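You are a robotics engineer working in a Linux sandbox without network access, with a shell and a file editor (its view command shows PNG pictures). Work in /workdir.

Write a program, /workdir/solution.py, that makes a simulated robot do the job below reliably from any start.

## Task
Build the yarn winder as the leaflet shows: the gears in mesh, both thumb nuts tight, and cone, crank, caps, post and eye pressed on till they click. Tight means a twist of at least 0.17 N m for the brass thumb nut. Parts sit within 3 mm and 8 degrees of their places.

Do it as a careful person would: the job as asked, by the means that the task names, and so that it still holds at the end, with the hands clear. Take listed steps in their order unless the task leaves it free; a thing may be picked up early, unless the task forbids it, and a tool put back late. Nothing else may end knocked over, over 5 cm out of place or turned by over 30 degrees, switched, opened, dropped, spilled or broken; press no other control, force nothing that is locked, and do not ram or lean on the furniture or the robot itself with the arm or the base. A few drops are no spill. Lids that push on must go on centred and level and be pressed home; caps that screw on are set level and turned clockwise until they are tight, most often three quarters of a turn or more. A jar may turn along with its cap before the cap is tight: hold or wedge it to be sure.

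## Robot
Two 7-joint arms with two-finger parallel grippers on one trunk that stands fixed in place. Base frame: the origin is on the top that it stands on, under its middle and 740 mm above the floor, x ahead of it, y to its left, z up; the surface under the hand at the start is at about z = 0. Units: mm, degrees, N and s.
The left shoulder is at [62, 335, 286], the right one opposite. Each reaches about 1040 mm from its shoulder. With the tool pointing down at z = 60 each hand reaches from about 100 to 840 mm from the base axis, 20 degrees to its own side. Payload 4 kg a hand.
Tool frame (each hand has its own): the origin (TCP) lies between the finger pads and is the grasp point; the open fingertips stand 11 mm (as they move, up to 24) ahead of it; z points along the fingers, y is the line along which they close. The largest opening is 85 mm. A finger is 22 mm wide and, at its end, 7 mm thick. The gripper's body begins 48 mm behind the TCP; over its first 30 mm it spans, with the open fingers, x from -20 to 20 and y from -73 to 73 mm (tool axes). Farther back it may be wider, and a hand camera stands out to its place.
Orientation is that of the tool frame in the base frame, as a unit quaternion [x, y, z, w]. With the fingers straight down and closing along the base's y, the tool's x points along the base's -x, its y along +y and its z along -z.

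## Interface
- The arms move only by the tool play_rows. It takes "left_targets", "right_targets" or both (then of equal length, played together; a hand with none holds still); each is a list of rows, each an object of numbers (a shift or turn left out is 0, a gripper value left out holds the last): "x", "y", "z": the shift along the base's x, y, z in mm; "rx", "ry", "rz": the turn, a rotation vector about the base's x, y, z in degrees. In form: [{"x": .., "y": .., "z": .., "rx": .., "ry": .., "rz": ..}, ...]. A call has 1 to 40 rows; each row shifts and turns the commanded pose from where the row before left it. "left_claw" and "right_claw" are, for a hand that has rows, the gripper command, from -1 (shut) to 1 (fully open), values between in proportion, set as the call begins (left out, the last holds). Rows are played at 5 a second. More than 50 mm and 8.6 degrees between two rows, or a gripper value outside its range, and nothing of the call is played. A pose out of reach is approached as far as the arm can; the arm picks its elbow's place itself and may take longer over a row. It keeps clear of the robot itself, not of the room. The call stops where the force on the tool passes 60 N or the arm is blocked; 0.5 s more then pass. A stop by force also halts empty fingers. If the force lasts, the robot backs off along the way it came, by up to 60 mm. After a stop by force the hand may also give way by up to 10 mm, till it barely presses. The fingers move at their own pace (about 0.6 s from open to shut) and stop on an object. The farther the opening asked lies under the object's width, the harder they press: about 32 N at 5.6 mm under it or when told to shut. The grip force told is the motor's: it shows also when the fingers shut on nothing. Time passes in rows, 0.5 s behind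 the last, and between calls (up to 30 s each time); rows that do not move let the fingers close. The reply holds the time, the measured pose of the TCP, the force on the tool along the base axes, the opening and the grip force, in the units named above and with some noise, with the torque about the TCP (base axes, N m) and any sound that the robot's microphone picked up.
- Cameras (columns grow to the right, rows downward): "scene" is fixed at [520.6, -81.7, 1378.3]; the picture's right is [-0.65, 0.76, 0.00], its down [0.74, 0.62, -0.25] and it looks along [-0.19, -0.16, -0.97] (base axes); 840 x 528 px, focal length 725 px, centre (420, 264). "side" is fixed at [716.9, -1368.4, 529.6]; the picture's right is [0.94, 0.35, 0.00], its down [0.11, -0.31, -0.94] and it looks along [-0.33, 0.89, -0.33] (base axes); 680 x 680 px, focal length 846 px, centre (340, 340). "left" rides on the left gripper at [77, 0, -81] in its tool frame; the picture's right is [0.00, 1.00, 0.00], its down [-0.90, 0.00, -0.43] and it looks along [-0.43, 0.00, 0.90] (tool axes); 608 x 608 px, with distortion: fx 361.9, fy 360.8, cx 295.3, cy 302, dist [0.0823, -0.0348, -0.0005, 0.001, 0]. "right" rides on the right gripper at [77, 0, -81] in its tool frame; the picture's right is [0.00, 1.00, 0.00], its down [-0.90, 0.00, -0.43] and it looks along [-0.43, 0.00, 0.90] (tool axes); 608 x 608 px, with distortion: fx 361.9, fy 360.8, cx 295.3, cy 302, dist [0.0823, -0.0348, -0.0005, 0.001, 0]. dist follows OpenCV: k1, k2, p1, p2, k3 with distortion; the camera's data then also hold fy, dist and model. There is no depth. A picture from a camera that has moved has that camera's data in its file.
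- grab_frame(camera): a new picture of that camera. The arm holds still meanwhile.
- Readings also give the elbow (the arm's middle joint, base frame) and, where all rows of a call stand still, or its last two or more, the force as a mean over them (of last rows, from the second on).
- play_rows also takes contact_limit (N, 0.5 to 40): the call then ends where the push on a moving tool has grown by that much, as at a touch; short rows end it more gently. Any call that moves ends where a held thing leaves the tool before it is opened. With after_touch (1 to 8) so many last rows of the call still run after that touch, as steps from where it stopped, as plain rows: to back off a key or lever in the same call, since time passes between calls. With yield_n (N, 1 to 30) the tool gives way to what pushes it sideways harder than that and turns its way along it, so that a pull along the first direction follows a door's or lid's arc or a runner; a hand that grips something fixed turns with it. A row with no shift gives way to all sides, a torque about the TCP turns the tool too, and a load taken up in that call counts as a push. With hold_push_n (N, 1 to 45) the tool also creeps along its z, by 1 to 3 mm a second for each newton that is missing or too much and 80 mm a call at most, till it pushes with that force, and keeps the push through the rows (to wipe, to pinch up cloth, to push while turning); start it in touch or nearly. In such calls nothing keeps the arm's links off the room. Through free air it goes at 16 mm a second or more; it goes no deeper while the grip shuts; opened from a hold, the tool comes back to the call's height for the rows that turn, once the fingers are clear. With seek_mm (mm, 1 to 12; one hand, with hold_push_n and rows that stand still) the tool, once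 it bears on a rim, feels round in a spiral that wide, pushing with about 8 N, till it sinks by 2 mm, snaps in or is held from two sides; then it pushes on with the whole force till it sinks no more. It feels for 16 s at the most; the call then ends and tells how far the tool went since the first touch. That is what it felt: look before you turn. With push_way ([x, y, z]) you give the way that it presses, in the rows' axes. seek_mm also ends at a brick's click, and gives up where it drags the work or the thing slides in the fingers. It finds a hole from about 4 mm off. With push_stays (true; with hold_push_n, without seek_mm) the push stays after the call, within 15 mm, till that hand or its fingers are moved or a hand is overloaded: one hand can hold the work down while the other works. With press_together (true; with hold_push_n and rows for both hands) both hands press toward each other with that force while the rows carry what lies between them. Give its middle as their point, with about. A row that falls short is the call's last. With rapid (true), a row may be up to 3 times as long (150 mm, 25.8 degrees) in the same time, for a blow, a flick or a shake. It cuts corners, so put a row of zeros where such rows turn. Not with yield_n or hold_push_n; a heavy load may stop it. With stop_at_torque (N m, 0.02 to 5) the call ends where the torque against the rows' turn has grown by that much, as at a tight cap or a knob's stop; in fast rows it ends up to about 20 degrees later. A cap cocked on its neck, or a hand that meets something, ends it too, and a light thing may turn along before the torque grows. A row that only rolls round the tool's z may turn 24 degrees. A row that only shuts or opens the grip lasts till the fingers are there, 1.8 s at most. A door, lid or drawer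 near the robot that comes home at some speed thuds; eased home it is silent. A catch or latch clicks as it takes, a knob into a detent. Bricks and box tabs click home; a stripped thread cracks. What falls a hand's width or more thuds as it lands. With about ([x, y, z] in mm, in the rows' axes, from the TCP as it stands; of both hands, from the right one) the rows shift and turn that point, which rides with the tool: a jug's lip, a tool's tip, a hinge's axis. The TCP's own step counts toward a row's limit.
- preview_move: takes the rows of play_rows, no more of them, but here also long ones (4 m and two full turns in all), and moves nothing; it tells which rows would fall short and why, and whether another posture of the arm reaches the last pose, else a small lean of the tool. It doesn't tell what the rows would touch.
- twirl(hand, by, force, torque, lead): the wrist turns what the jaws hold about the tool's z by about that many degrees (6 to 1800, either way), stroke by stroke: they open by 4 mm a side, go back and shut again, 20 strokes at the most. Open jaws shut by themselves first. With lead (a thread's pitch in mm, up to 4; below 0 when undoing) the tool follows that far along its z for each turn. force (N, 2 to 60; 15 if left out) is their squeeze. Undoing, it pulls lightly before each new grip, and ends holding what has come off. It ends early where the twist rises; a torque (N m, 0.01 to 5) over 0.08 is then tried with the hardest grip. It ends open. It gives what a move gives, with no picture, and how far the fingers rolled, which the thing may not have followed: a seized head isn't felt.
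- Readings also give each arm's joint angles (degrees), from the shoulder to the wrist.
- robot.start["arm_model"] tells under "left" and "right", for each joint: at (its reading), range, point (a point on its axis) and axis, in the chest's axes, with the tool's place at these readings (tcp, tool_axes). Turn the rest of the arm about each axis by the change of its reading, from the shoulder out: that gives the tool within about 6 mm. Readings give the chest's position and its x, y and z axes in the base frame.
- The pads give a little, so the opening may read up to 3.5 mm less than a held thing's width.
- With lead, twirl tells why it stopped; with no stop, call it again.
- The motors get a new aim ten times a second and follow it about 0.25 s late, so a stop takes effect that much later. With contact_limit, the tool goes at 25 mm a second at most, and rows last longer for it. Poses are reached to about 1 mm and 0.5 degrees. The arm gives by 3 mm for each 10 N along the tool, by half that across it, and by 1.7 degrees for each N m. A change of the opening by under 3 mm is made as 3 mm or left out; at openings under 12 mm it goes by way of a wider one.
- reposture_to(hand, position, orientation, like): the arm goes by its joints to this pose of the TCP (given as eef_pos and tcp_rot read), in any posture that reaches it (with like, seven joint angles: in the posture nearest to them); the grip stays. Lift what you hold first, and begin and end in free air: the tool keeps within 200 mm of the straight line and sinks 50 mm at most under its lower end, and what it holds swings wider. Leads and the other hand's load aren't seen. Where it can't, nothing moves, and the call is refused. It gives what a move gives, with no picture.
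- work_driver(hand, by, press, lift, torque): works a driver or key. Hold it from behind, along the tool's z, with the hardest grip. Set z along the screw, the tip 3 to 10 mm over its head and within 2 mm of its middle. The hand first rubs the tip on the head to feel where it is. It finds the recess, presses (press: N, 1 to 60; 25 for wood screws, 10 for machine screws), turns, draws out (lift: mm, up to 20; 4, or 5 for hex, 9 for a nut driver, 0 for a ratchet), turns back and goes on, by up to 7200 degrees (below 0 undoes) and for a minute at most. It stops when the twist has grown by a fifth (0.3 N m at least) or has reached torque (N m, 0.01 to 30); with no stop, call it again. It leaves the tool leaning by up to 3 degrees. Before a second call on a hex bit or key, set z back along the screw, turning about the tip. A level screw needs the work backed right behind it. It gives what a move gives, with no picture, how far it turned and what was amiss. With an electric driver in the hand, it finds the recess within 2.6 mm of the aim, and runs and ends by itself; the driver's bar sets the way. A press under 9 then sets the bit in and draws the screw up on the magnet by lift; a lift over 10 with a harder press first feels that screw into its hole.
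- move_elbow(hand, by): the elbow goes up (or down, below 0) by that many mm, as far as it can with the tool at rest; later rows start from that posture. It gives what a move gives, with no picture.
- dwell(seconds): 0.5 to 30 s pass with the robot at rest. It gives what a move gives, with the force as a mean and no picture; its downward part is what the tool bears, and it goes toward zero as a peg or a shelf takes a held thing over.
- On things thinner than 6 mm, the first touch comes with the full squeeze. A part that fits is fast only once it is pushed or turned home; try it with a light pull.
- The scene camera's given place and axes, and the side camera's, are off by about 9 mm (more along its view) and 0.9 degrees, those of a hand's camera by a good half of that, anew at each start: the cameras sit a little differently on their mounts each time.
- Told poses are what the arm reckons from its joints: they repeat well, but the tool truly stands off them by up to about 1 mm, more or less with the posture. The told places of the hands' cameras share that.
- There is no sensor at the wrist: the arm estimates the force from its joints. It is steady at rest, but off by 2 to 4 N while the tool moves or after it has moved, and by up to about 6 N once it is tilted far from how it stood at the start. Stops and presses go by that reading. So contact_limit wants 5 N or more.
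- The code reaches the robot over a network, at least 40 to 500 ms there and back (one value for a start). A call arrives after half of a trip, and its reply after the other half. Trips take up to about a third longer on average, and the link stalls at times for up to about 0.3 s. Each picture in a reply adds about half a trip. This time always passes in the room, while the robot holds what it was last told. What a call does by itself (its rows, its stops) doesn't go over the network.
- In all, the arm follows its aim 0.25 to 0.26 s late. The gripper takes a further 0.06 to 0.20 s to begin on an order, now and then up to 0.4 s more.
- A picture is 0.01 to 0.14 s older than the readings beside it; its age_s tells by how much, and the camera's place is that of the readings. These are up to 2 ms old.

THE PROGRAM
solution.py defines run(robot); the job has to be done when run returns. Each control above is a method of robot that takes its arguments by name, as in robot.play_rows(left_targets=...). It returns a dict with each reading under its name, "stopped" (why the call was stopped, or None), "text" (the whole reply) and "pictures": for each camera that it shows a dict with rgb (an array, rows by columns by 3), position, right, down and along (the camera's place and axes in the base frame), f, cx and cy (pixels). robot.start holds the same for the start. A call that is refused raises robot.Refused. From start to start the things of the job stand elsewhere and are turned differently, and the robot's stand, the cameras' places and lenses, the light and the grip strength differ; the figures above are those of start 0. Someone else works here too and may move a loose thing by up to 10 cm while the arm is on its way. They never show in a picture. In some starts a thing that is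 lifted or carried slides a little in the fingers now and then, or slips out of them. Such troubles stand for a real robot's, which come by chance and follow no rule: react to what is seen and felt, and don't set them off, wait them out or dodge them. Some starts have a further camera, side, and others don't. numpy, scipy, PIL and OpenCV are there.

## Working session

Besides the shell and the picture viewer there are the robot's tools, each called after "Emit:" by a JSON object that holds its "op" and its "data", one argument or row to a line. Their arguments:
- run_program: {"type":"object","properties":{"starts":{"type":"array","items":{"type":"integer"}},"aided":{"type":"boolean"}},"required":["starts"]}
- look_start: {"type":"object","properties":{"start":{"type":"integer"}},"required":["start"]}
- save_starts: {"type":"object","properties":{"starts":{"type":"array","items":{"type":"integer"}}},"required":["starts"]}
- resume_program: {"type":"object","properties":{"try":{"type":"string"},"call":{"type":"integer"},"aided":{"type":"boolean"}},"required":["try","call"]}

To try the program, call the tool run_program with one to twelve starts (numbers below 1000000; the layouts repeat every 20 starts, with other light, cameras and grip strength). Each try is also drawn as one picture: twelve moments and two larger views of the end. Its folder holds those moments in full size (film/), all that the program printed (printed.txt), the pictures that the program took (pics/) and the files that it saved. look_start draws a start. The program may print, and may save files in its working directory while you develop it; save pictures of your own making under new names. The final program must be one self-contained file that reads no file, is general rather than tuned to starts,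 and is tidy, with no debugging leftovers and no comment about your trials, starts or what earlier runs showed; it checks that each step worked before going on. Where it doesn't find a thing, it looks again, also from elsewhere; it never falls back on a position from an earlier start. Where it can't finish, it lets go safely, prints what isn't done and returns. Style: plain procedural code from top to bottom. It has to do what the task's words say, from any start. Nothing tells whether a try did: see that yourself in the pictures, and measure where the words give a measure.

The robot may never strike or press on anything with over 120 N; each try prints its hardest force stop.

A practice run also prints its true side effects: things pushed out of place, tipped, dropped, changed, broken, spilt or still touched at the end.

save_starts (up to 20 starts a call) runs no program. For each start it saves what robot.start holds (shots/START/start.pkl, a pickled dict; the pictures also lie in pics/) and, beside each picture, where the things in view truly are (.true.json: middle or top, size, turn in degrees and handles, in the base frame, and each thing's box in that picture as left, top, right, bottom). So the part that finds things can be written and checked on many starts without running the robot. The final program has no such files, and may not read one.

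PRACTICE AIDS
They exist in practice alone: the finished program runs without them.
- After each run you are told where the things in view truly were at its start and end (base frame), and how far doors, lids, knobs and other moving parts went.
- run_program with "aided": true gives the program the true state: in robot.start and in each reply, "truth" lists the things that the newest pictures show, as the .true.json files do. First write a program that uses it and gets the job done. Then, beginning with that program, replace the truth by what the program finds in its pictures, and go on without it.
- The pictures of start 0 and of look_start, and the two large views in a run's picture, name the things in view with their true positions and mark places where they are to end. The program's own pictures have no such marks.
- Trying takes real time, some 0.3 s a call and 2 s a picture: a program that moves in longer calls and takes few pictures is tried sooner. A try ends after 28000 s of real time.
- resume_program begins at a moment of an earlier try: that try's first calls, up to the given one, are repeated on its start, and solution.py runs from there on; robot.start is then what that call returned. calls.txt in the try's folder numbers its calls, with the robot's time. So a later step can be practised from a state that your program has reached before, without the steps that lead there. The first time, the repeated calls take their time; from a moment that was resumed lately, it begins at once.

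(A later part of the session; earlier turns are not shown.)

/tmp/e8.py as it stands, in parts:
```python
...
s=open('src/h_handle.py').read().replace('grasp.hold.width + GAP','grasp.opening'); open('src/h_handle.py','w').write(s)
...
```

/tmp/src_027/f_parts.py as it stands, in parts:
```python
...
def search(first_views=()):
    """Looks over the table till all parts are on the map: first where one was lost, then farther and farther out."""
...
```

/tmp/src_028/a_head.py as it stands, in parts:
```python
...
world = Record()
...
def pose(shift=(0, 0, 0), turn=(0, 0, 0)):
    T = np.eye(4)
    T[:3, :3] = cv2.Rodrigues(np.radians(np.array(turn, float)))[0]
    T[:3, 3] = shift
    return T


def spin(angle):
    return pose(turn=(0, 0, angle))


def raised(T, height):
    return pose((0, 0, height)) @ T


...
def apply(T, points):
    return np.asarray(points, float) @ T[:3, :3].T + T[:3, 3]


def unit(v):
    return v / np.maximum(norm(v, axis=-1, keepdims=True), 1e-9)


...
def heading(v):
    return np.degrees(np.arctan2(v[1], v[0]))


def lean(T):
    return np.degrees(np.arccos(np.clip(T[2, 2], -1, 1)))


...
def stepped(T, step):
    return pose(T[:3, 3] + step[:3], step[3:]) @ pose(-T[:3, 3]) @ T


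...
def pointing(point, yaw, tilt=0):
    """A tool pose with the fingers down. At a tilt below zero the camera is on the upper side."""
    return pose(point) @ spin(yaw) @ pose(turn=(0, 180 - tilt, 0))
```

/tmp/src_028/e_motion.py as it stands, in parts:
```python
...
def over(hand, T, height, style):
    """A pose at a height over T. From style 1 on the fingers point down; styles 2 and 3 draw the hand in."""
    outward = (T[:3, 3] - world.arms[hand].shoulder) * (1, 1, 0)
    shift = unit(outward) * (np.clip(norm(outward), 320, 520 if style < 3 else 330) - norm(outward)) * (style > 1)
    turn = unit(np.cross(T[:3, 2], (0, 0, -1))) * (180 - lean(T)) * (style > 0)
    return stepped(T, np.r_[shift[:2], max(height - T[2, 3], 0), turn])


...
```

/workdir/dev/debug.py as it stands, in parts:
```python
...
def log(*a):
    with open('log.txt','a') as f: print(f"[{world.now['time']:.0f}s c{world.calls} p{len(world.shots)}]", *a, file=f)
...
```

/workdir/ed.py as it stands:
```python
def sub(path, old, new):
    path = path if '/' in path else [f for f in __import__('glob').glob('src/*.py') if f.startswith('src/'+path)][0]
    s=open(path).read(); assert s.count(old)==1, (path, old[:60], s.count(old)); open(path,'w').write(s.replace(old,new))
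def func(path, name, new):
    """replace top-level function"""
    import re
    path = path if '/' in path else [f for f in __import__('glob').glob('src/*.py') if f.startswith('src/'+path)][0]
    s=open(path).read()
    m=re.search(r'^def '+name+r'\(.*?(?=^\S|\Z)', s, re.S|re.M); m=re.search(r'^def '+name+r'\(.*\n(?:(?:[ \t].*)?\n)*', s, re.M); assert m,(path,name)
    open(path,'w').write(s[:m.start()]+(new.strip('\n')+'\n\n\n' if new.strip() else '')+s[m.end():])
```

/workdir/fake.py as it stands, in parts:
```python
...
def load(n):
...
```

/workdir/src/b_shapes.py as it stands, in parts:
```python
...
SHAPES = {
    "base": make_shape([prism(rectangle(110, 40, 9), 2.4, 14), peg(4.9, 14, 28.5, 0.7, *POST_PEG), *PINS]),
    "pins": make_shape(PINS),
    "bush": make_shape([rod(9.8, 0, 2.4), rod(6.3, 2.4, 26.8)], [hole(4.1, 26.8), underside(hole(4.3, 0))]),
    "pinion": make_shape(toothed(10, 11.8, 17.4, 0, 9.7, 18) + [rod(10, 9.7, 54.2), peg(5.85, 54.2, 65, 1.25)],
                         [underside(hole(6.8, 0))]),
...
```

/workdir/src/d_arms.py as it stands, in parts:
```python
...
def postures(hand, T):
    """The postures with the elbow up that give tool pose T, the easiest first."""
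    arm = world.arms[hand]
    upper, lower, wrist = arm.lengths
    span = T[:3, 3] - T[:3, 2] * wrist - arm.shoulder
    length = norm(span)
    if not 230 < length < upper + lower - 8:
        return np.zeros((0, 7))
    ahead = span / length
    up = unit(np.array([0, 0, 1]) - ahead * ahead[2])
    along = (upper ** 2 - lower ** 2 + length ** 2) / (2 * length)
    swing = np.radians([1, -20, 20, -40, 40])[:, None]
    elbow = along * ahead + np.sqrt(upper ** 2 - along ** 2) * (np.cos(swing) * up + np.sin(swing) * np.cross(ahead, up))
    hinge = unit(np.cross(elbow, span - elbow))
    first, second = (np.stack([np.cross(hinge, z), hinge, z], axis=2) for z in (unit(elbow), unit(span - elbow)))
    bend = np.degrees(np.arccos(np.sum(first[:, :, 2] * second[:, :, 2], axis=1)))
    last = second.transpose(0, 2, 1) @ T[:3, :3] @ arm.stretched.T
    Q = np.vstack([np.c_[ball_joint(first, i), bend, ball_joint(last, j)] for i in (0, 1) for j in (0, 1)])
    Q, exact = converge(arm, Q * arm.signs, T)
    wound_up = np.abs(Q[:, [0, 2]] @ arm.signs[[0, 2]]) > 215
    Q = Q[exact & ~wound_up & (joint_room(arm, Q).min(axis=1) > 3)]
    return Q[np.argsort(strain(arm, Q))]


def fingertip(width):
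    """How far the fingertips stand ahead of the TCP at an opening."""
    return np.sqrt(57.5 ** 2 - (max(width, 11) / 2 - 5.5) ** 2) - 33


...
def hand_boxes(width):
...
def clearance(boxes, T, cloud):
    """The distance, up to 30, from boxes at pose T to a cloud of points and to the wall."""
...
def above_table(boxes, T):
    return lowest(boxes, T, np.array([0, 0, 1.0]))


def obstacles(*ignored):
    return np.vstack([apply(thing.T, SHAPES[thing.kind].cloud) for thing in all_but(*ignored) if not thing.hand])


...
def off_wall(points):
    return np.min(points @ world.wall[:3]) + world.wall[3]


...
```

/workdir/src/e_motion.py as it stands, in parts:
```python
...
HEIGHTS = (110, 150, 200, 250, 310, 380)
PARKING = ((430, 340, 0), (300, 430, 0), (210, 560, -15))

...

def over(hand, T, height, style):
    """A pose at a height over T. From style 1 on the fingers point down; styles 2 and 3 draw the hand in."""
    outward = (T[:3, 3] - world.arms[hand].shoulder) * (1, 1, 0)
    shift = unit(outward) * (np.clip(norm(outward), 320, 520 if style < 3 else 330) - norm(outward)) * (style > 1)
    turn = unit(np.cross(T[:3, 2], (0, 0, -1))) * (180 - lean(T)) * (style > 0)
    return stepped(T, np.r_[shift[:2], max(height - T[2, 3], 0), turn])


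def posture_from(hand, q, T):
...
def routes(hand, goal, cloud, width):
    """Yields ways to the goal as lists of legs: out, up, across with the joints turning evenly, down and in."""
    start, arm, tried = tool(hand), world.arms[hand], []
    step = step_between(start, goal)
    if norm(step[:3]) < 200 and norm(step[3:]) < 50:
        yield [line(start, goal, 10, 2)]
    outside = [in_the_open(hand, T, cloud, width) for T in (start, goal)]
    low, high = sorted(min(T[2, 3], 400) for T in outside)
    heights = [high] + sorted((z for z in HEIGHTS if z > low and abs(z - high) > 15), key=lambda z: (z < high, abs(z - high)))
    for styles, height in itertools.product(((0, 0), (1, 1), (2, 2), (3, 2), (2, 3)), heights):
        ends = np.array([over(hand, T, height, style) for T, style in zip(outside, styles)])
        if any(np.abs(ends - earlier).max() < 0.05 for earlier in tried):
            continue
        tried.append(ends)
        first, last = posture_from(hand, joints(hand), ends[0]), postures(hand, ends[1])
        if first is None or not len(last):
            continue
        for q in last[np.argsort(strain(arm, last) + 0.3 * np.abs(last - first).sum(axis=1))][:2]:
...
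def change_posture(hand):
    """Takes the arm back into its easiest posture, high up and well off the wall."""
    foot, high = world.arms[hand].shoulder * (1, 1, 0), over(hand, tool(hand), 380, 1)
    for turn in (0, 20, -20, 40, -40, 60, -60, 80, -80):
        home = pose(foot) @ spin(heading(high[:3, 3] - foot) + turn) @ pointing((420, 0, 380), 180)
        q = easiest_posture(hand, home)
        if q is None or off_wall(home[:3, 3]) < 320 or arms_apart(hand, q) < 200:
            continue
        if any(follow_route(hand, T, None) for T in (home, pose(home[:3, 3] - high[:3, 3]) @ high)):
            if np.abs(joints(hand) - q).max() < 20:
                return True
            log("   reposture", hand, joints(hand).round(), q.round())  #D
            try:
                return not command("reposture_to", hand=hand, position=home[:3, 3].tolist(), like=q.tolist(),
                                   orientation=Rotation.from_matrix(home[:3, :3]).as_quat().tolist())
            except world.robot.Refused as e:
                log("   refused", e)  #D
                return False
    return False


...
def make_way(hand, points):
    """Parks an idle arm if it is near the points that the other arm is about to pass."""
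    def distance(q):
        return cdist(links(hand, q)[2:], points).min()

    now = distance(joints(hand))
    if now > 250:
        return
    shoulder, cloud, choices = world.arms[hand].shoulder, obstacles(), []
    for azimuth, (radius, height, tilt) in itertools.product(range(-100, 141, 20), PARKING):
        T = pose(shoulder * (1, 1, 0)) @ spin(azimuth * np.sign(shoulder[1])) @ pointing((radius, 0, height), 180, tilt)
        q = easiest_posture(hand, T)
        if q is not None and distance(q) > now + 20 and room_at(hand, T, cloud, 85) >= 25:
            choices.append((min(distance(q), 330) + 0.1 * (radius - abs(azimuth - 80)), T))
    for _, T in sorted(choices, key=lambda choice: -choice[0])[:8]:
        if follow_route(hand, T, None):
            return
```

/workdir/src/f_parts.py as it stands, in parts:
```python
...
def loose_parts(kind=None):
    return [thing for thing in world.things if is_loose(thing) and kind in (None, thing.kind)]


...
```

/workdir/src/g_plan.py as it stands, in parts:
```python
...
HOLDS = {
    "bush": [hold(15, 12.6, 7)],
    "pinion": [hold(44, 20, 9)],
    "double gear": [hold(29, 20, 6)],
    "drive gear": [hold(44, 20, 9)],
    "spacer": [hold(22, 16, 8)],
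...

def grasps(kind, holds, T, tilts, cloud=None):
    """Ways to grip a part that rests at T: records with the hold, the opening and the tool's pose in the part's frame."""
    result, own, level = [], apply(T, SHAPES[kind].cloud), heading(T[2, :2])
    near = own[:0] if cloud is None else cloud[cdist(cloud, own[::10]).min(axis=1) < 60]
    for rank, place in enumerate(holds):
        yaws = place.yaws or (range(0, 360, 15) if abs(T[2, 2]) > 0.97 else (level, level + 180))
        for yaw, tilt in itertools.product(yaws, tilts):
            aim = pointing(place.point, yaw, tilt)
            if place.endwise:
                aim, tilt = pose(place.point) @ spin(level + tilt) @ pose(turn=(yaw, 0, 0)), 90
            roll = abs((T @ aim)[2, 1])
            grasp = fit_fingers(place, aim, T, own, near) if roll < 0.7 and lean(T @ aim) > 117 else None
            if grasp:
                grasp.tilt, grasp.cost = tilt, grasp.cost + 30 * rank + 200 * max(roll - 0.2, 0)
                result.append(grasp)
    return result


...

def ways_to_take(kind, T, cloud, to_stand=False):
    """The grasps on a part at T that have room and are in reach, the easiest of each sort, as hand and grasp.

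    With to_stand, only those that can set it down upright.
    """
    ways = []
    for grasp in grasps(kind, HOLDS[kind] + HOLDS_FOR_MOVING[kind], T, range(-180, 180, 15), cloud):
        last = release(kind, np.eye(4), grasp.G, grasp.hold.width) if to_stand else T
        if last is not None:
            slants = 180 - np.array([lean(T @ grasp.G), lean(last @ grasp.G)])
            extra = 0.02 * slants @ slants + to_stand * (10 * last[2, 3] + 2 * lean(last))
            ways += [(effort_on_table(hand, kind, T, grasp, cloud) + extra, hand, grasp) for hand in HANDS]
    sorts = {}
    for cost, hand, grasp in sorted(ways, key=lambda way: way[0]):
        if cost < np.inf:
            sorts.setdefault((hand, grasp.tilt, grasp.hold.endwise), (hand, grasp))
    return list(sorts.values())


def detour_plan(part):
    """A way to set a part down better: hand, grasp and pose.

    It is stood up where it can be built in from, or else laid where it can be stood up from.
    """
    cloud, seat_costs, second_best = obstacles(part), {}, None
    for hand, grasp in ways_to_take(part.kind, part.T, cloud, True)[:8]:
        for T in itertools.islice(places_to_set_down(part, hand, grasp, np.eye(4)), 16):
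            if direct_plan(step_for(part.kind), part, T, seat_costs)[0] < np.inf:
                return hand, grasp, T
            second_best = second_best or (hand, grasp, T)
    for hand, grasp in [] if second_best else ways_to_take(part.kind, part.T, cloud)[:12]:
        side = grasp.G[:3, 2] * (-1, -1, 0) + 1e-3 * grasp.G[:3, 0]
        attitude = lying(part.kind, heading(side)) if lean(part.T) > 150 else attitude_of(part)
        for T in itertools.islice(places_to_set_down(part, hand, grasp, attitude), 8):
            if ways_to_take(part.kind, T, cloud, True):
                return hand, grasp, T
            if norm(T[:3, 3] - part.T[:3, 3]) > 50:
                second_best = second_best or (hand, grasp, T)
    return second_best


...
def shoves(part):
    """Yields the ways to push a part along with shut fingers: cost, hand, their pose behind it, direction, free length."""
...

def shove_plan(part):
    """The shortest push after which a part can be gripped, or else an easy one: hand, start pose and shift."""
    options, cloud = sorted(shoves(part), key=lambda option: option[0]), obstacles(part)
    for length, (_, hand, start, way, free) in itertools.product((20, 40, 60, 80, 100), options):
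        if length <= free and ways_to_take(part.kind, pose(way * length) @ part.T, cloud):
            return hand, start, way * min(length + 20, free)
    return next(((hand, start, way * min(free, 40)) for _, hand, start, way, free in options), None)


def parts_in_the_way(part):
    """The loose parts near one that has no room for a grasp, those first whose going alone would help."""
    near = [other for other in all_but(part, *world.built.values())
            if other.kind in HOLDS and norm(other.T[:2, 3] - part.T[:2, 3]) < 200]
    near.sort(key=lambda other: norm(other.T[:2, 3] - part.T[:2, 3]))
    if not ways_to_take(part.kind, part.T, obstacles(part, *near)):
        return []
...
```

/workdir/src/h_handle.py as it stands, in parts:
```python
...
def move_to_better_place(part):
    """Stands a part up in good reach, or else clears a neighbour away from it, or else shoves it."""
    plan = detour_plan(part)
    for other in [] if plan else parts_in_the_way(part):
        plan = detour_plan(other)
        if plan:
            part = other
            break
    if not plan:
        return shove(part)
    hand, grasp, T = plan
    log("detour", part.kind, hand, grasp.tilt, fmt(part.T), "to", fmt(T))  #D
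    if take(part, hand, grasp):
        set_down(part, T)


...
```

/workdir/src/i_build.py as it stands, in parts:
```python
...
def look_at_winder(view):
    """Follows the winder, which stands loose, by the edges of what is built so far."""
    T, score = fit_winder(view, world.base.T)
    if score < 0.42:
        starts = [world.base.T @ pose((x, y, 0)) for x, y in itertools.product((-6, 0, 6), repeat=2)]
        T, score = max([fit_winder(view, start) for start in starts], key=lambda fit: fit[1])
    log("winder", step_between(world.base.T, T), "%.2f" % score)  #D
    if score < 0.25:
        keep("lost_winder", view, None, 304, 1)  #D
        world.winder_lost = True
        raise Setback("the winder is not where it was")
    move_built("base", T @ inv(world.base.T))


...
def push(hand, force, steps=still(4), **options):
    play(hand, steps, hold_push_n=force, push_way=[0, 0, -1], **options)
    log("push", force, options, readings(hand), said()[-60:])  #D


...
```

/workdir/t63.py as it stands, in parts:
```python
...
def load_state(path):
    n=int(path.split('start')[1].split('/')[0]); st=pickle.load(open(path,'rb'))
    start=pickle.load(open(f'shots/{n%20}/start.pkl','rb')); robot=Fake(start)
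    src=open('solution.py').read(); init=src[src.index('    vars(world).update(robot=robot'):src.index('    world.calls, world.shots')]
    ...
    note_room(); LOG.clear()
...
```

```bash
cd /workdir && python3 - <<'E'
import pickle,cv2,numpy as np
S=pickle.load(open('runs/030_start114/shots.pkl','rb'))
ims=[S[i]['rgb'] for i in (57,58,59,60)]
a=np.vstack([np.hstack(ims[:2]),np.hstack(ims[2:])])
cv2.imwrite('v/a.png',a[...,::-1])
sc=[s for s in S if s['name']=='scene'][3]['rgb']
cv2.imwrite('v/b.png',cv2.resize(sc,None,fx=1.6,fy=1.6,interpolation=cv2.INTER_CUBIC)[...,::-1])
E
```

```text
(no output)
```

View /workdir/v/a.png

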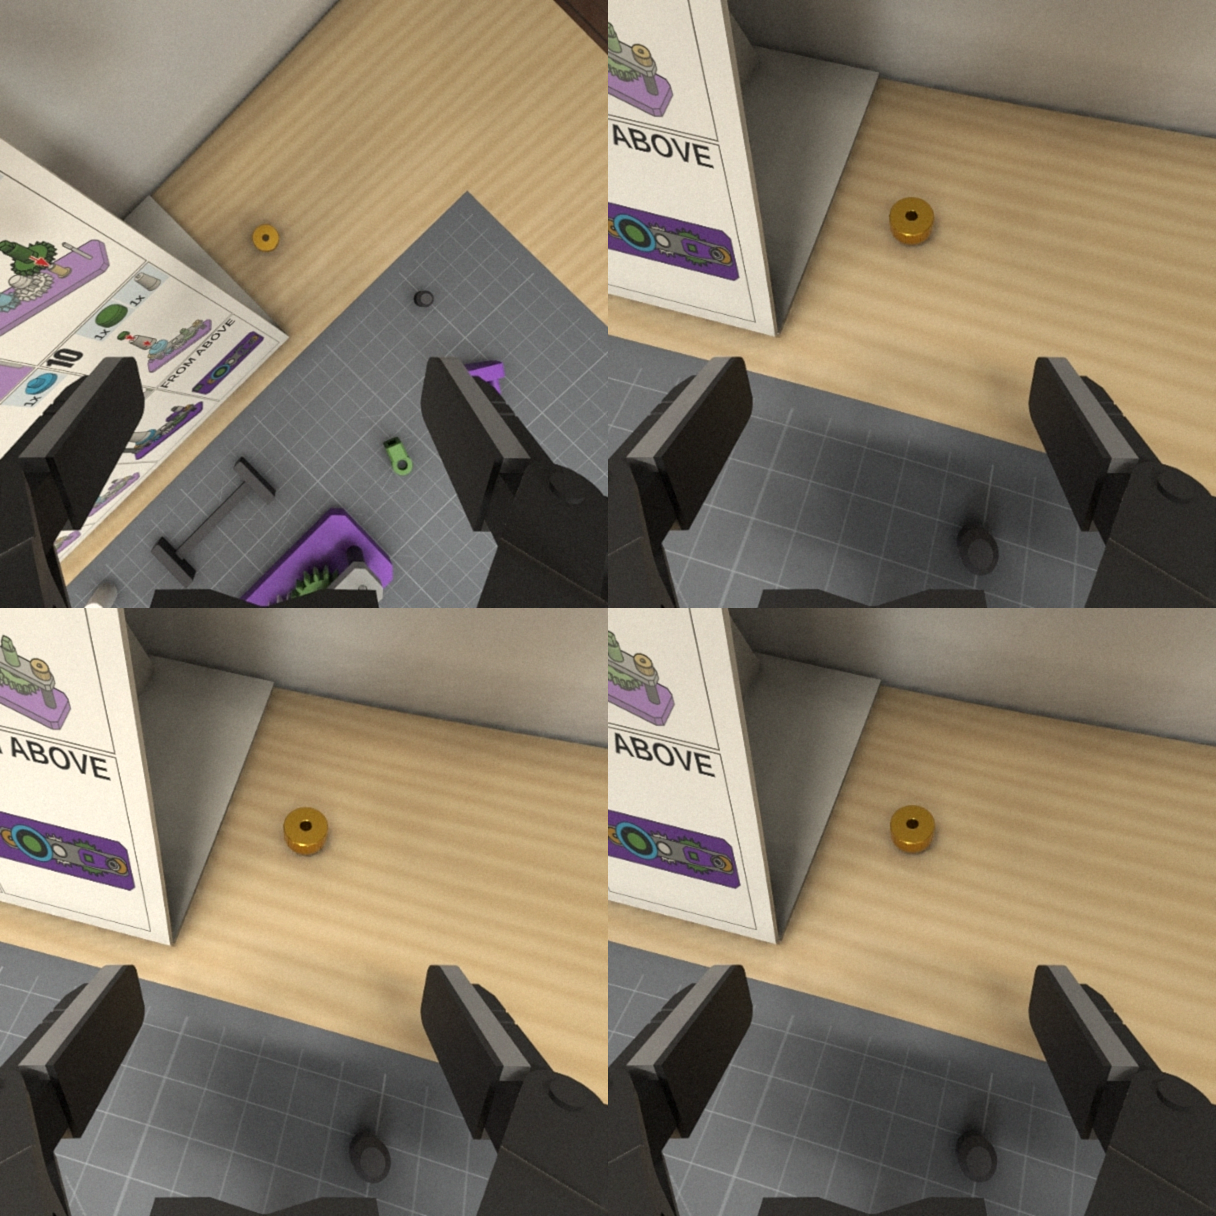

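View /workdir/v/b.png

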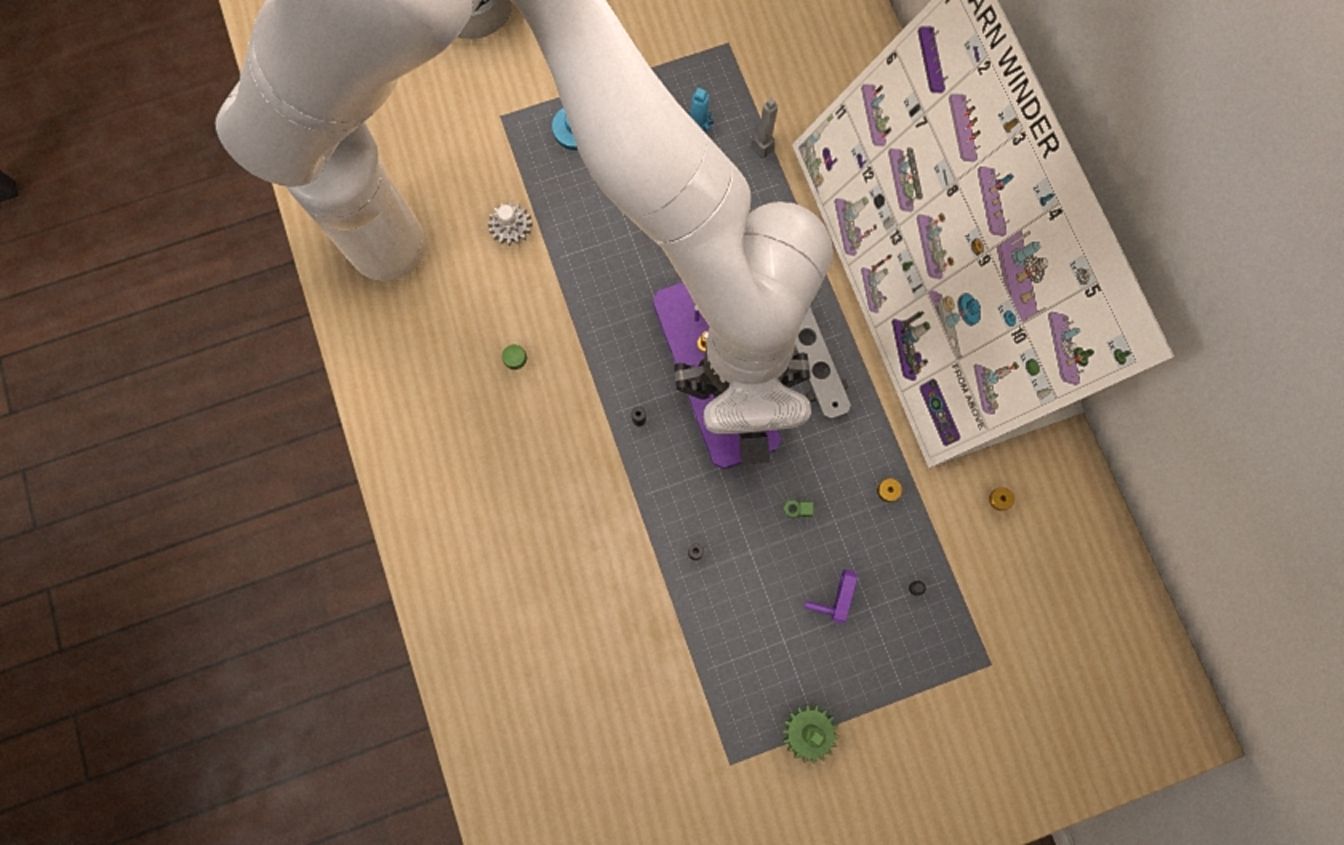

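```bash
cd /workdir && cat > t64.py <<'E'
exec(open("t63.py").read().split("if __name__=='__main__':\n    load_state")[0])
load_state('runs/030_start114/state_second_nut_0.pkl')
p=loose_parts('nut')[0]; cloud=obstacles(p); cloud=cloud[norm(cloud-p.T[:3,3],axis=1)<450]
place=HOLDS['nut'][0]; res=[]
for hd in range(30,120,5):
  for tilt in range(-65,-9,5):
    for roll in (0,8,-8,15,-15,22,-22):
      for sh,depth in ((0,6),(5,5),(-5,5),(7,3),(-7,3)):
        for z in (9,):
          A=pointing(p.T[:3,3]+(0,0,z),hd+180,tilt)@spin(roll)@pose((sh,0,depth-fingertip(25)))
          A=raised(A,max(1.5-above_table(hand_boxes(25),A),0))
          r=clearance(hand_boxes(32),A,cloud)
          if r>0.5 and len(postures('right',A)): res.append((r,hd,round(heading(A[:2,2])),tilt,roll,sh,A[2,3].round(1)))
res.sort(reverse=True); print(len(res))
for r in res[:25]: print(r)
print([r for r in res if r[4]==0][:10])
for dx in (5,10,15,20,30,40):
  for dy in (-30,0,30,50):
    T=pose(world.room[:3,:3]@(dx,dy,0))@p.T
    print(dx,dy,len(ways_to_take('nut',T,obstacles(p))),end=' | ')
  print()
E
time python3 t64.py
```

```text
364
(np.float64(10.71921667625277), 70, 70, -55, -22, -7, np.float64(29.8))
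(np.float64(10.271920722448689), 70, 70, -60, -22, -7, np.float64(28.9))
(np.float64(9.621473048013733), 70, 70, -60, -22, -5, np.float64(28.9))
(np.float64(9.208454872949913), 70, 70, -55, -22, -5, np.float64(29.8))
(np.float64(9.059490697267334), 70, 70, -50, -22, -7, np.float64(30.5))
(np.float64(8.875760876149037), 70, 70, -60, -15, -7, np.float64(27.2))
(np.float64(8.20509507635224), 70, 70, -60, -22, 0, np.float64(28.9))
(np.float64(8.163357332903821), 70, 70, -45, -22, -7, np.float64(31.0))
(np.float64(8.11581087976253), 70, 70, -60, 22, 7, np.float64(28.9))
(np.float64(7.794442393467991), 70, 70, -40, -22, -7, np.float64(31.3))
(np.float64(7.741849334347691), 70, 70, -60, 15, 7, np.float64(27.2))
(np.float64(7.700457662321776), 70, 70, -50, -22, -5, np.float64(30.5))
(np.float64(7.688602815658554), 70, 70, -60, -15, -5, np.float64(27.2))
(np.float64(7.488294446393305), 70, 70, -40, -22, -5, np.float64(31.3))
(np.float64(7.35462646677127), 70, 70, -55, -15, -7, np.float64(28.3))
(np.float64(7.335033651388265), 70, 70, -60, 8, 7, np.float64(25.5))
(np.float64(7.316841629409858), 70, 70, -60, 22, 5, np.float64(28.9))
(np.float64(7.1459810264946455), 70, 70, -45, -15, -7, np.float64(29.7))
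(np.float64(7.142705466305657), 70, 70, -60, 15, 5, np.float64(27.2))
(np.float64(7.051187484262236), 70, 70, -45, -22, -5, np.float64(31.0))
(np.float64(7.02175497067487), 70, 70, -60, 8, 5, np.float64(25.4))
(np.float64(6.881412661459294), 70, 70, -50, -8, -7, np.float64(27.5))
(np.float64(6.831955822054894), 70, 70, -60, 0, -5, np.float64(23.1))
(np.float64(6.831955822054816), 70, 70, -60, 0, -7, np.float64(23.1))
(np.float64(6.755217114698539), 70, 70, -55, 15, 7, np.float64(28.3))
[(np.float64(6.831955822054894), 70, 70, -60, 0, -5, np.float64(23.1)), (np.float64(6.831955822054816), 70, 70, -60, 0, -7, np.float64(23.1)), (np.float64(6.5807246987087815), 70, 70, -60, 0, 0, np.float64(23.1)), (np.float64(6.146761502192786), 70, 70, -55, 0, -7, np.float64(24.3)), (np.float64(6.030263600927508), 70, 70, -60, 0, 5, np.float64(23.1)), (np.float64(5.242954625187229), 70, 70, -55, 0, -5, np.float64(24.3)), (np.float64(5.080320341841576), 70, 70, -60, 0, 7, np.float64(25.6)), (np.float64(4.6597917335243695), 70, 70, -55, 0, 0, np.float64(24.3)), (np.float64(4.658313090229326), 70, 70, -50, 0, -7, np.float64(25.4)), (np.float64(4.649604133207198), 70, 70, -55, 0, 7, np.float64(26.8))]
5 -30 2 | 5 0 0 | 5 30 0 | 5 50 0 | 
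10 -30 1 | 10 0 1 | 10 30 0 | 10 50 0 | 
15 -30 5 | 15 0 1 | 15 30 0 | 15 50 1 | 
20 -30 7 | 20 0 2 | 20 30 1 | 20 50 3 | 
30 -30 5 | 30 0 4 | 30 30 3 | 30 50 3 | 
40 -30 7 | 40 0 5 | 40 30 5 | 40 50 5 | 
real	1m4.523s
user	1m4.555s
sys	0m0.159s
```

```bash
cd /workdir && cp -r src /tmp/src_030 && python3 - <<'E'
from ed import *
# seam
sub('d_','''    if not 230 < length < upper + lower - 8:
''','''    if not 230 < length < upper + lower - 8 or abs(heading(span)) > 165:
''')
sub('d_','''    wound_up = np.abs(Q[:, [0, 2]] @ arm.signs[[0, 2]]) > 215
''','''    wound_up = np.abs(Q[:, [0, 2]] @ arm.signs[[0, 2]] - heading(span)) > 180
''')
func('e_','over','''def over(hand, T, height, style):
    """A pose at a height over T. From style 1 on the fingers point down; the later styles draw the hand in."""
    outward = (T[:3, 3] - world.arms[hand].shoulder) * (1, 1, 0)
    least, most = ((0, 2000), (0, 2000), (320, 520), (320, 330), (200, 210))[style]
    shift = unit(outward) * (np.clip(norm(outward), least, most) - norm(outward))
    turn = unit(np.cross(T[:3, 2], (0, 0, -1))) * (180 - lean(T)) * (style > 0)
    return stepped(T, np.r_[shift[:2], max(height - T[2, 3], 0), turn])
''')
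sub('e_','itertools.product(((0, 0), (1, 1), (2, 2), (3, 2), (2, 3)), heights)','itertools.product(STYLES, heights)')
sub('e_','''PARKING = (''','''STYLES = ((0, 0), (1, 1), (2, 2), (3, 2), (2, 3), (4, 4))
PARKING = (''')
sub('e_','''    for turn in (0, 20, -20, 40, -40, 60, -60, 80, -80):
        home = pose(foot) @ spin(heading(high[:3, 3] - foot) + turn) @ pointing((420, 0, 380), 180)
''','''    for azimuth in sorted(range(-84, 85, 14), key=lambda azimuth: abs(azimuth - heading(high[:3, 3] - foot))):
        home = pose(foot) @ spin(azimuth) @ pointing((420, 0, 380), 180)
''')
sub('e_','range(-100, 141, 20), PARKING','range(-80, 121, 20), PARKING')
# fine grasps
sub('g_','''def grasps(kind, holds, T, tilts, cloud=None):
''','''def grasps(kind, holds, T, tilts, cloud=None, spacing=15):
''')
sub('g_','(range(0, 360, 15) if abs(T[2, 2]) > 0.97','(range(0, 360, spacing) if abs(T[2, 2]) > 0.97')
sub('g_','''def ways_to_take(kind, T, cloud, to_stand=False):''','''def ways_to_take(kind, T, cloud, to_stand=False, spacing=15):''')
sub('g_','range(-180, 180, 15), cloud):','range(-180, 180, spacing), cloud, spacing):')
sub('g_','def detour_plan(part):','def detour_plan(part, spacing=15):')
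sub('g_','ways_to_take(part.kind, part.T, cloud, True)[:8]','ways_to_take(part.kind, part.T, cloud, True, spacing)[:8]')
sub('g_','ways_to_take(part.kind, part.T, cloud)[:12]','ways_to_take(part.kind, part.T, cloud, False, spacing)[:12]')
sub('h_','''    plan = detour_plan(part)
    for other in [] if plan''','''    plan = detour_plan(part) or detour_plan(part, 5)
    for other in [] if plan''')
func('g_','shove_plan','''def shove_plan(part):
    """The shortest push after which a part can be gripped, or else the one into most room: hand, start pose and shift."""
    options, cloud = sorted(shoves(part), key=lambda option: option[0]), obstacles(part)
    for length, (_, hand, start, way, free) in itertools.product((20, 40, 60, 80, 100), options):
        if length <= free and ways_to_take(part.kind, pose(way * length) @ part.T, cloud):
            return hand, start, way * min(length + 20, free)

    def room_after(shift):
        middle = apply(part.T, SHAPES[part.kind].middle) + shift
        return min(norm((cloud - middle) * (1, 1, 0.2), axis=1).min(), off_wall(middle))

    pushes = [(hand, start, way * min(free, 40)) for _, hand, start, way, free in options]
    return max([push for push in pushes if room_after(push[2]) > room_after(0)], key=lambda push: room_after(push[2]),
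               default=None)
''')
# winder
sub('i_','''    if score < 0.42:
        starts''','''    if score < 0.62:
        starts''')
E
grep -n "stroke 3[0-9]\|stroke 4" runs/0[23]*/log.txt | awk '{print $1,$5}' | awk -F'[: ]' '{k=$1; if($NF<last[k]) print k,last[k]; last[k]=$NF} END{for(k in last) print k,last[k]}' | awk '{print $2}' | sort -n | uniq -c; grep -h "] winder" runs/030*/log.txt | awk '{print $NF}' | sort -n | awk '{a[NR]=$1} END{for(i=1;i<=20;i++) printf "%s ",a[int(NR*i/40)+0]; print NR}'; grep -h "check nut" runs/0[23]*/log.txt | cut -d']' -f2,3 | cut -c1-60 | sort | uniq -c | sort -k6 | head -80
```

```text
     15 32
     12 33
      7 34
      1 35
      1 37
      1 44
      3 49
0.50 0.53 0.54 0.56 0.58 0.59 0.60 0.61 0.61 0.62 0.63 0.63 0.64 0.65 0.65 0.66 0.66 0.68 0.68 0.68 209
      1  check nut [ 0.   0.  -0.1  0.   0.   0. ] 0.67 [
      1  check nut [ 0.   0.  -0.1  0.   0.   0. ] 0.67 [([54.0, 68.
      1  check nut [ 0.   0.  -0.1  0.   0.   0. ] 0.70 [
      1  check nut [ 0.   0.  -0.2  0.   0.   0. ] 0.56 [([54.0, 68.
      1  check nut [ 0.   0.  -0.2  0.   0.   0. ] 0.69 [([54.0, 68.
      1  check nut [ 0.   0.  -0.2  0.   0.   0. ] 0.70 [
      2  check nut [ 0.   0.  -0.3  0.   0.   0. ] 0.70 [
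      1  check nut [ 0.   0.  -0.4  0.   0.   0. ] 0.53 [
      1  check nut [ 0.   0.  -0.4  0.   0.   0. ] 0.61 [([54.0, 68.
      1  check nut [ 0.   0.  -0.4  0.   0.   0. ] 0.63 [([54.0, 68.
      1  check nut [ 0.   0.  -0.5  0.   0.   0. ] 0.69 [
      1  check nut [ 0.   0.  -0.5  0.   0.   0. ] 0.71 [([54.0, 68.
      1  check nut [ 0.   0.  -0.6  0.   0.   0. ] 0.60 [([54.0, 68.
      1  check nut [ 0.   0.  -0.6  0.   0.   0. ] 0.67 [
      1  check nut [ 0.   0.  -0.7  0.   0.   0. ] 0.70 [([54.0, 68.
      1  check nut [ 0.   0.  -0.8  0.   0.   0. ] 0.48 [
      1  check nut [ 0.   0.  -0.8  0.   0.   0. ] 0.67 [([54.0, 68.
      1  check nut [ 0.   0.  -4.3  0.   0.   0. ] 0.66 [
      1  check nut [ 0.   0.  -4.5  0.   0.   0. ] 0.60 [
      1  check nut [0.   0.   0.03 0.   0.   0.  ] 0.73 [([54.0, 68.
      1  check nut [0.   0.   0.04 0.   0.   0.  ] 0.75 [([54.0, 68.
      1  check nut [0.   0.   0.11 0.   0.   0.  ] 0.72 [([54.0, 68.
      1  check nut [0.   0.   0.12 0.   0.   0.  ] 0.73 [([54.0, 68.
      1  check nut [ 0.  0. -0.  0.  0.  0.] 0.69 [([54.0, 68.0
      1  check nut [ 0.  0. -0.  0.  0.  0.] 0.71 [([54.0, 68.0
      1  check nut [0.  0.  0.1 0.  0.  0. ] 0.50 [([54.0, 68.0
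      1  check nut [0.  0.  0.1 0.  0.  0. ] 0.56 [([54.0, 68.0
      1  check nut [0.  0.  0.1 0.  0.  0. ] 0.66 [
      1  check nut [0.  0.  0.1 0.  0.  0. ] 0.70 [([54.0, 68.0
      1  check nut [0.  0.  0.1 0.  0.  0. ] 0.71 [
      1  check nut [0.  0.  0.1 0.  0.  0. ] 0.72 [([54.0, 68.0
      1  check nut [0.  0.  0.1 0.  0.  0. ] 0.73 [([54.0, 68.0
      1  check nut [0.  0.  0.2 0.  0.  0. ] 0.69 [
      1  check nut [0.  0.  0.2 0.  0.  0. ] 0.70 [
      1  check nut [0.  0.  0.3 0.  0.  0. ] 0.60 [
      1  check nut [0.  0.  0.4 0.  0.  0. ] 0.63 [([54.0, 68.0
      1  check nut [0.  0.  0.6 0.  0.  0. ] 0.64 [([54.0, 68.0
      1  check nut [0.  0.  7.1 0.  0.  0. ] 0.28 [
      1  check nut [0. 0. 0. 0. 0. 0.] 0.57 [
      1  check nut [0. 0. 0. 0. 0. 0.] 0.66 [
```

```bash
cd /workdir && grep -l "stroke 4[49]" runs/0[23]*/log.txt; for f in $(grep -l "stroke 44" runs/0[23]*/log.txt | tail -2); do echo $f; grep -B3 -A3 "stroke 0 \|stroke 49\|stroke 44" $f | grep -v stopped | cut -c1-170 | head -40; done
```

```text
runs/022_start3/log.txt
runs/026_start45/log.txt
runs/022_start3/log.txt
[483s c151 p40] winder [ 0.11 -0.52  0.    0.    0.    0.1 ] 0.58
[485s c152 p40] hover [-0.21  0.29 14.9  -0.04  0.14  0.11] F [1.9, -0.8, 1.0] M [0.09, 0.25, 0.12] w 24.8 g 33.0
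[487s c153 p40] lower [ 0.32 -0.48  6.2   0.22 -0.12  0.06] F [0.7, -0.2, 2.8] M [-0.24, 0.1, 0.01] w 24.8 g 32.8
[489s c154 p40] stroke 0 [ -0.14  -0.49   5.    -0.06  -0.13 -72.36] F [-0.2, -2.7, 3.4] M [-0.19, 0.14, 0.03] w 24.8 g 32.2 None
[493s c156 p40] stroke 1 [  0.16   0.01  -0.1    0.06   0.37 -72.  ] F [2.1, -1.8, -0.2] M [-0.07, 0.25, -0.01] w 24.8 g 32.0 None
[498s c158 p40] stroke 2 [  0.26   0.51  -0.4    0.11  -0.34 -72.  ] F [0.4, 0.4, 0.1] M [0.01, -0.26, -0.04] w 24.4 g 32.7 None
[503s c160 p40] stroke 3 [ -0.14   0.01   0.5   -0.    -0.02 -71.84] F [0.4, 0.7, -0.9] M [-0.19, -0.07, -0.02] w 24.4 g 33.1 None
--
--
[719s c254 p40] stroke 50 [ -0.74   0.11   0.4    0.     0.26 -71.33] F [-1.4, 0.3, -0.4] M [-0.21, 0.11, 0.19] w 24.8 g 32.8 None
--
[767s c277 p41] grip nut right tilt 0 [-0.62 -0.11 -0.37  0.1   0.2  -0.09] F [-1.41, -0.26, 1.88] M [-0.12, -0.08, 0.0] w 24.8 g 33.0
[768s c278 p41] lower [-0.48 -0.35  0.05 -0.    0.   -0.  ] F [-4.8, -2.4, 6.1] M [-0.1, -0.13, -0.01] w 24.8 g 32.8
--
--
--
[1027s c400 p42] check nut [0.  0.  0.1 0.  0.  0. ] 0.73 [([54.0, 68.0], -35.0, 0)]
[1032s c402 p42] grip nut right tilt 0 [-0.68  0.13 -0.42 -0.46  0.36 -0.04] F [-1.63, 0.16, 2.88] M [-0.29, -0.09, 0.06] w 24.8 g 32.6
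[1034s c403 p42] lower [-0.52 -0.38  0.1   0.    0.    0.15] F [-0.6, 1.0, 2.2] M [-0.21, -0.07, 0.07] w 24.8 g 33.0
[1036s c404 p42] stroke 0 [  0.28   0.42  -0.4    0.06  -0.27 -71.84] F [-1.4, -0.1, 0.5] M [-0.26, -0.27, 0.2] w 24.8 g 32.5 None
[1046s c408 p42] stroke 2 [  0.38   0.62  -0.2    0.39   0.11 -71.9 ] F [-0.1, 2.6, 0.8] M [-0.26, -0.27, 0.15] w 24.8 g 32.8 None
--
--
runs/026_start45/log.txt
[658s c218 p55] winder [-1.  -0.4  0.   0.   0.  -0. ] 0.55
[660s c219 p55] hover [-0.1  0.5 14.3 -0.1  0.3 -0. ] F [-0.3, 0.8, 0.7] M [-0.02, 0.07, 0.0] w 24.8 g 39.9
[662s c220 p55] lower [ 0.8  0.1 -1.7  0.  -0.1 -0.1] F [0.3, -0.3, 0.3] M [0.12, 0.28, 0.07] w 24.8 g 39.9
[664s c221 p55] stroke 0 [  1.1  -0.2  -3.   -0.3   0.1 -72.2] F [-0.5, -1.9, -0.2] M [0.35, 0.07, 0.05] w 24.8 g 39.4
[677s c227 p55] stroke 3 [ -1.9   0.    0.6  -0.4  -0.2 -15.5] F [-0.8, 0.1, 1.7] M [-0.22, 0.0, 0.05] w 24.4 g 40.0
[709s c241 p55] stroke 10 [  0.1  -0.5  -0.5   0.3   0.1 -72. ] F [-0.1, -1.7, 1.1] M [0.17, 0.2, -0.03] w 24.4 g 39.9
[757s c261 p55] stroke 20 [  0.4  -0.1   3.3   0.4  -0.1 -72. ] F [-3.2, -1.6, 10.2] M [-0.27, -0.3, -0.02] w 13.7 g 40.1
[759s c263 p56] winder [-0.5  1.   0.   0.   0.   0.4] 0.55
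[759s c263 p56] check nut [ 0.   0.  -4.3  0.   0.   0. ] 0.66 []
[764s c265 p56] grip nut right tilt 0 [-0.3  1.1  1.7 -0.4 -0.   0.5] F [-0.93, -0.67, 5.94] M [0.0, -0.03, 0.18] w 24.8 g 39.7
[766s c266 p56] stroke 0 [  1.1   0.5  -5.4   0.2  -0.1 -72.5] F [0.3, -0.4, 7.8] M [0.0, -0.07, 0.02] w 24.8 g 39.7
[814s c286 p56] stroke 10 [  0.5   0.3   0.    0.4   0.1 -71.7] F [-0.5, -1.9, 0.8] M [0.25, 0.13, 0.02] w 24.8 g 39.4
[861s c306 p56] stroke 20 [  0.4   0.1   0.1   0.4  -0.1 -72.2] F [0.1, 0.0, -0.2] M [-0.06, 0.34, -0.06] w 24.8 g 40.0
[904s c324 p56] stroke 29 [ -0.2  -0.4   0.1  -0.3  -0.2 -71.9] F [-1.8, 0.2, 1.4] M [-0.03, -0.12, -0.02] w 24.8 g 39.7
--
[959s c348 p56] stroke 41 [ -0.    0.3  -0.2  -0.3   0.  -72.2] F [0.2, 0.1, 1.9] M [-0.11, 0.12, 0.01] w 24.8 g 40.1
[964s c350 p56] stroke 42 [  0.1  -0.5   0.5   0.3  -0.2 -71.7] F [-0.9, -0.5, 2.6] M [0.17, 0.16, -0.21] w 24.8 g 39.4
[969s c352 p56] stroke 43 [  0.1   0.3  -0.2  -0.4   0.1 -67.3] F [-0.3, 0.4, 1.7] M [0.0, 0.26, 0.05] w 24.8 g 39.6
[974s c354 p56] stroke 44 [  0.6  -0.    0.1  -0.2   0.6 -41. ] F [0.1, 0.0, 0.8] M [0.01, 0.17, 0.2] w 24.8 g 39.4
[976s c356 p57] winder [-0.4  0.1  0.   0.   0.  -0.1] 0.51
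[976s c356 p57] check nut [ 0.   0.  -4.5  0.   0.   0. ] 0.60 []
[976s c356 p57] STEP second nut 0 call 413
--
[1046s c386 p63] winder [ 0.6 -0.2  0.   0.   0.  -0.3] 0.62
[1048s c387 p63] hover [ 0.1  0.2 14.8 -0.1 -0.   0.4] F [0.0, -0.8, -0.7] M [0.11, 0.05, -0.08] w 24.8 g 39.7
[1049s c388 p63] lower [ 0.5  0.6  6.  -0.1 -0.   0.4] F [-1.3, -1.8, -0.6] M [0.14, -0.26, -0.05] w 24.8 g 40.1
[1052s c389 p63] stroke 0 [  1.7   0.5   5.    0.   -0.1 -72.3] F [2.0, -1.4, 1.5] M [0.04, 0.17, -0.17] w 24.8 g 39.9
[1064s c395 p63] stroke 3 [ -0.1  -0.8  -1.    0.3   0.5 -28.2] F [-2.5, 1.1, 0.4] M [-0.32, 0.0, -0.07] w 24.4 g 39.7
[1093s c409 p63] stroke 10 [  0.6  -0.3   0.1   0.5   0.1 -72. ] F [-1.7, -7.5, 1.3] M [-0.12, 0.14, 0.21] w 24.8 g 39.2
[1134s c427 p63] stroke 19 [ -1.9  -0.9   0.2  -0.8   0.2 -69.3] F [-0.9, 0.2, 0.8] M [0.06, 0.12, 0.1] w 24.8 g 39.4
```

```bash
cd /workdir && grep -h -B3 "stroke 0 " runs/02[3-9]*/log.txt runs/03*/log.txt | grep "] lower\|] sought" | sed 's/\[ */[/g' | awk '{print $4,$7}' | sort -k2 -n | uniq -c | tr '\n' ';'; echo;  grep -h "stroke [1-9] \|stroke 1[1-9]\|stroke 2[1-8]" runs/02[7-9]*/log.txt runs/03*/log.txt | cut -c1-120 | head -20
```

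```text
      1 lower -1.7;      1 lower 4.6;      1 lower 5.;      1 lower 5.3;      1 lower 5.5;      3 lower 5.6;      1 lower 5.7;      3 lower 5.8;      7 lower 5.9;      1 lower 5.95;      5 lower 6.;      1 sought 6.;      3 lower 6.1;      4 lower 6.2;      2 lower 6.3;      2 lower 6.4;      1 lower 11.5;
[972s c310 p75] stroke 16 [ 0.8 -0.3 -0.4  0.2  0.1 -0.4] F [-0.5, -0.8, -0.5] M [0.15, 0.05, 0.14] w 24.4 g 32.3
[994s c320 p75] stroke 21 [ -1.   -0.4   0.1  -0.1   0.3 -71.6] F [-0.9, -1.4, -1.6] M [0.26, 0.08, 0.09] w 24.4 g 32.3
[1015s c330 p75] stroke 26 [ 0.1 -0.7  0.2  0.5  0.3 -9.1] F [-0.3, 1.1, -0.3] M [-0.18, 0.23, -0.09] w 24.4 g 32.5
[1188s c403 p78] stroke 19 [ -0.9  -0.3   0.2  -0.4  -0.1 -24.5] F [0.4, -1.5, 0.5] M [-0.13, 0.21, -0.13] w 24.9 g 33.2
[1138s c340 p91] stroke 5 [ -0.1  -0.6  -0.5  -0.1  -0.1 -61.2] F [-1.1, 0.2, -0.9] M [0.15, -0.32, -0.18] w 24.5 g 32.2
[1137s c397 p80] stroke 2 [ -0.2  -0.    0.4   0.2  -0.2 -47.2] F [5.1, 0.1, -1.9] M [-0.06, 0.75, -0.04] w 24.4 g 31.7
[1199s c427 p80] stroke 17 [  1.2   1.8   0.4   0.4  -0.2 -35.1] F [2.7, 1.5, -1.2] M [-0.19, 0.34, -0.22] w 24.4 g 31.3
[1107s c327 p77] stroke 4 [ -0.7   0.3   0.2  -0.4   0.2 -67.9] F [-1.4, 1.5, 0.2] M [-0.17, -0.26, -0.14] w 24.8 g 39.0
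[1125s c335 p77] stroke 8 [  0.5  -0.2   1.1  -0.   -0.1 -38.7] F [0.5, 3.2, -0.2] M [-0.56, -0.12, -0.19] w 24.8 g 38.3
[746s c213 p54] stroke 11 [  0.3   0.3   0.1   0.1  -0.3 -70. ] F [-1.5, 1.4, -0.3] M [-0.06, 0.03, 0.21] w 24.9 g 33.1
[769s c223 p54] stroke 16 [  1.    0.3  -0.1   0.3  -0.  -39. ] F [0.7, 1.0, 0.6] M [-0.07, 0.16, 0.03] w 24.9 g 33.1
[896s c278 p58] stroke 3 [  1.3   0.2  -0.5   0.2  -0.2 -41.7] F [-0.4, 0.1, -1.3] M [0.15, 0.0, -0.01] w 24.9 g 32.8
[900s c280 p58] stroke 4 [  1.8   0.9  -0.1  -0.1  -0.4 -30.1] F [-1.0, 0.7, -0.1] M [0.19, 0.05, 0.05] w 24.9 g 32.9
```

```bash
cd /workdir && python3 - <<'E'
import re,glob
for f in sorted(glob.glob('runs/02[5-9]*/log.txt')+glob.glob('runs/03*/log.txt')):
    cur=[]
    for l in open(f):
        m=re.search(r'stroke (\d+) \[(.*?)\].*g (\S+)',l)
        if m:
            a=float(m[2].split()[5]); g=m[3]
            if int(m[1])>28 or a>-70.5: cur.append(f'{m[1]}:{-a:.0f}')
        elif 'check nut' in l and cur: print(f[5:-8],g,' '.join(cur)); cur=[]
E
```

```text
025_start0 31.9 29:72 30:25 31:12 32:7
025_start0 31.8 29:72 30:44 31:5 32:17
025_start1 34.2 29:72 30:72 31:72 32:72 33:72 34:72 35:14 36:6 37:14
025_start1 34.9 29:72 30:15 31:14 32:21
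025_start2 30.8 7:22 29:41 30:66 31:72 32:13
025_start2 30.6 2:68 4:30 14:49 29:72 30:72 31:27 32:28 33:30
026_start45 40.1 3:16
026_start45 39.4 29:72 30:72 31:72 32:72 33:72 34:72 35:72 36:72 37:60 38:72 39:72 40:15 41:72 42:72 43:67 44:41
026_start45 39.8 3:28 19:69 29:72 30:72 31:72 32:25 33:23 34:17
026_start47 40.3 29:72 30:72 31:18 32:16 33:1
026_start47 40.4 29:72 30:26 31:18 32:5
026_start48 40.5 29:72 30:72 31:12 32:9 33:0
026_start48 40.5 29:72 30:23 31:1 32:3
026_start50 32.7 29:72 30:31 31:28 32:5
026_start50 33.0 29:72 30:25 31:21 32:29
028_start44 28.5 29:72 30:36 31:71 32:72 33:20 34:40
028_start44 28.8 29:72 30:72 31:16 32:17 33:17
028_start53 33.6 16:0 26:9 29:72 30:72 31:72 32:72 33:3 34:72 35:8
028_start53 32.6 19:24 29:72 30:72 31:37 32:5 33:5
029_start57 31.6 5:61 29:72 30:28 31:72 32:49 33:4
029_start64 31.8 29:72 30:64 31:40 32:16
029_start64 31.8 2:47 17:35 29:72 30:18 31:72 32:18 33:71
029_start66 38.9 4:68 8:39 29:72 30:72 31:58 32:12 33:16
029_start66 39.0 29:72 30:44 31:2 32:18
029_start71 37.8 29:72 30:72 31:3 32:4 33:8
029_start71 38.0 29:72 30:10 31:59 32:72 33:18
030_start104 27.5 29:72 30:72 31:34 32:33 33:34
030_start104 28.2 29:72 30:13 31:40 32:22
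030_start109 33.2 0:39 11:70 16:39 20:54 29:72 30:72 31:63 32:71 33:18 34:20
030_start109 33.3 3:42 4:30 10:16 29:72 30:72 31:72 32:12 33:5 34:8
030_start112 30.2 29:72 30:24 31:71 32:3
030_start112 29.1 29:72 30:72 31:33 32:72 33:7 34:12
030_start114 28.4 29:72 30:7 31:72 32:6 33:72 34:8
030_start115 29.8 29:72 30:72 31:72 32:41 33:39 34:36
030_start115 29.2 29:72 30:54 31:12 32:15
030_start116 40.7 29:72 30:61 31:14 32:18
```

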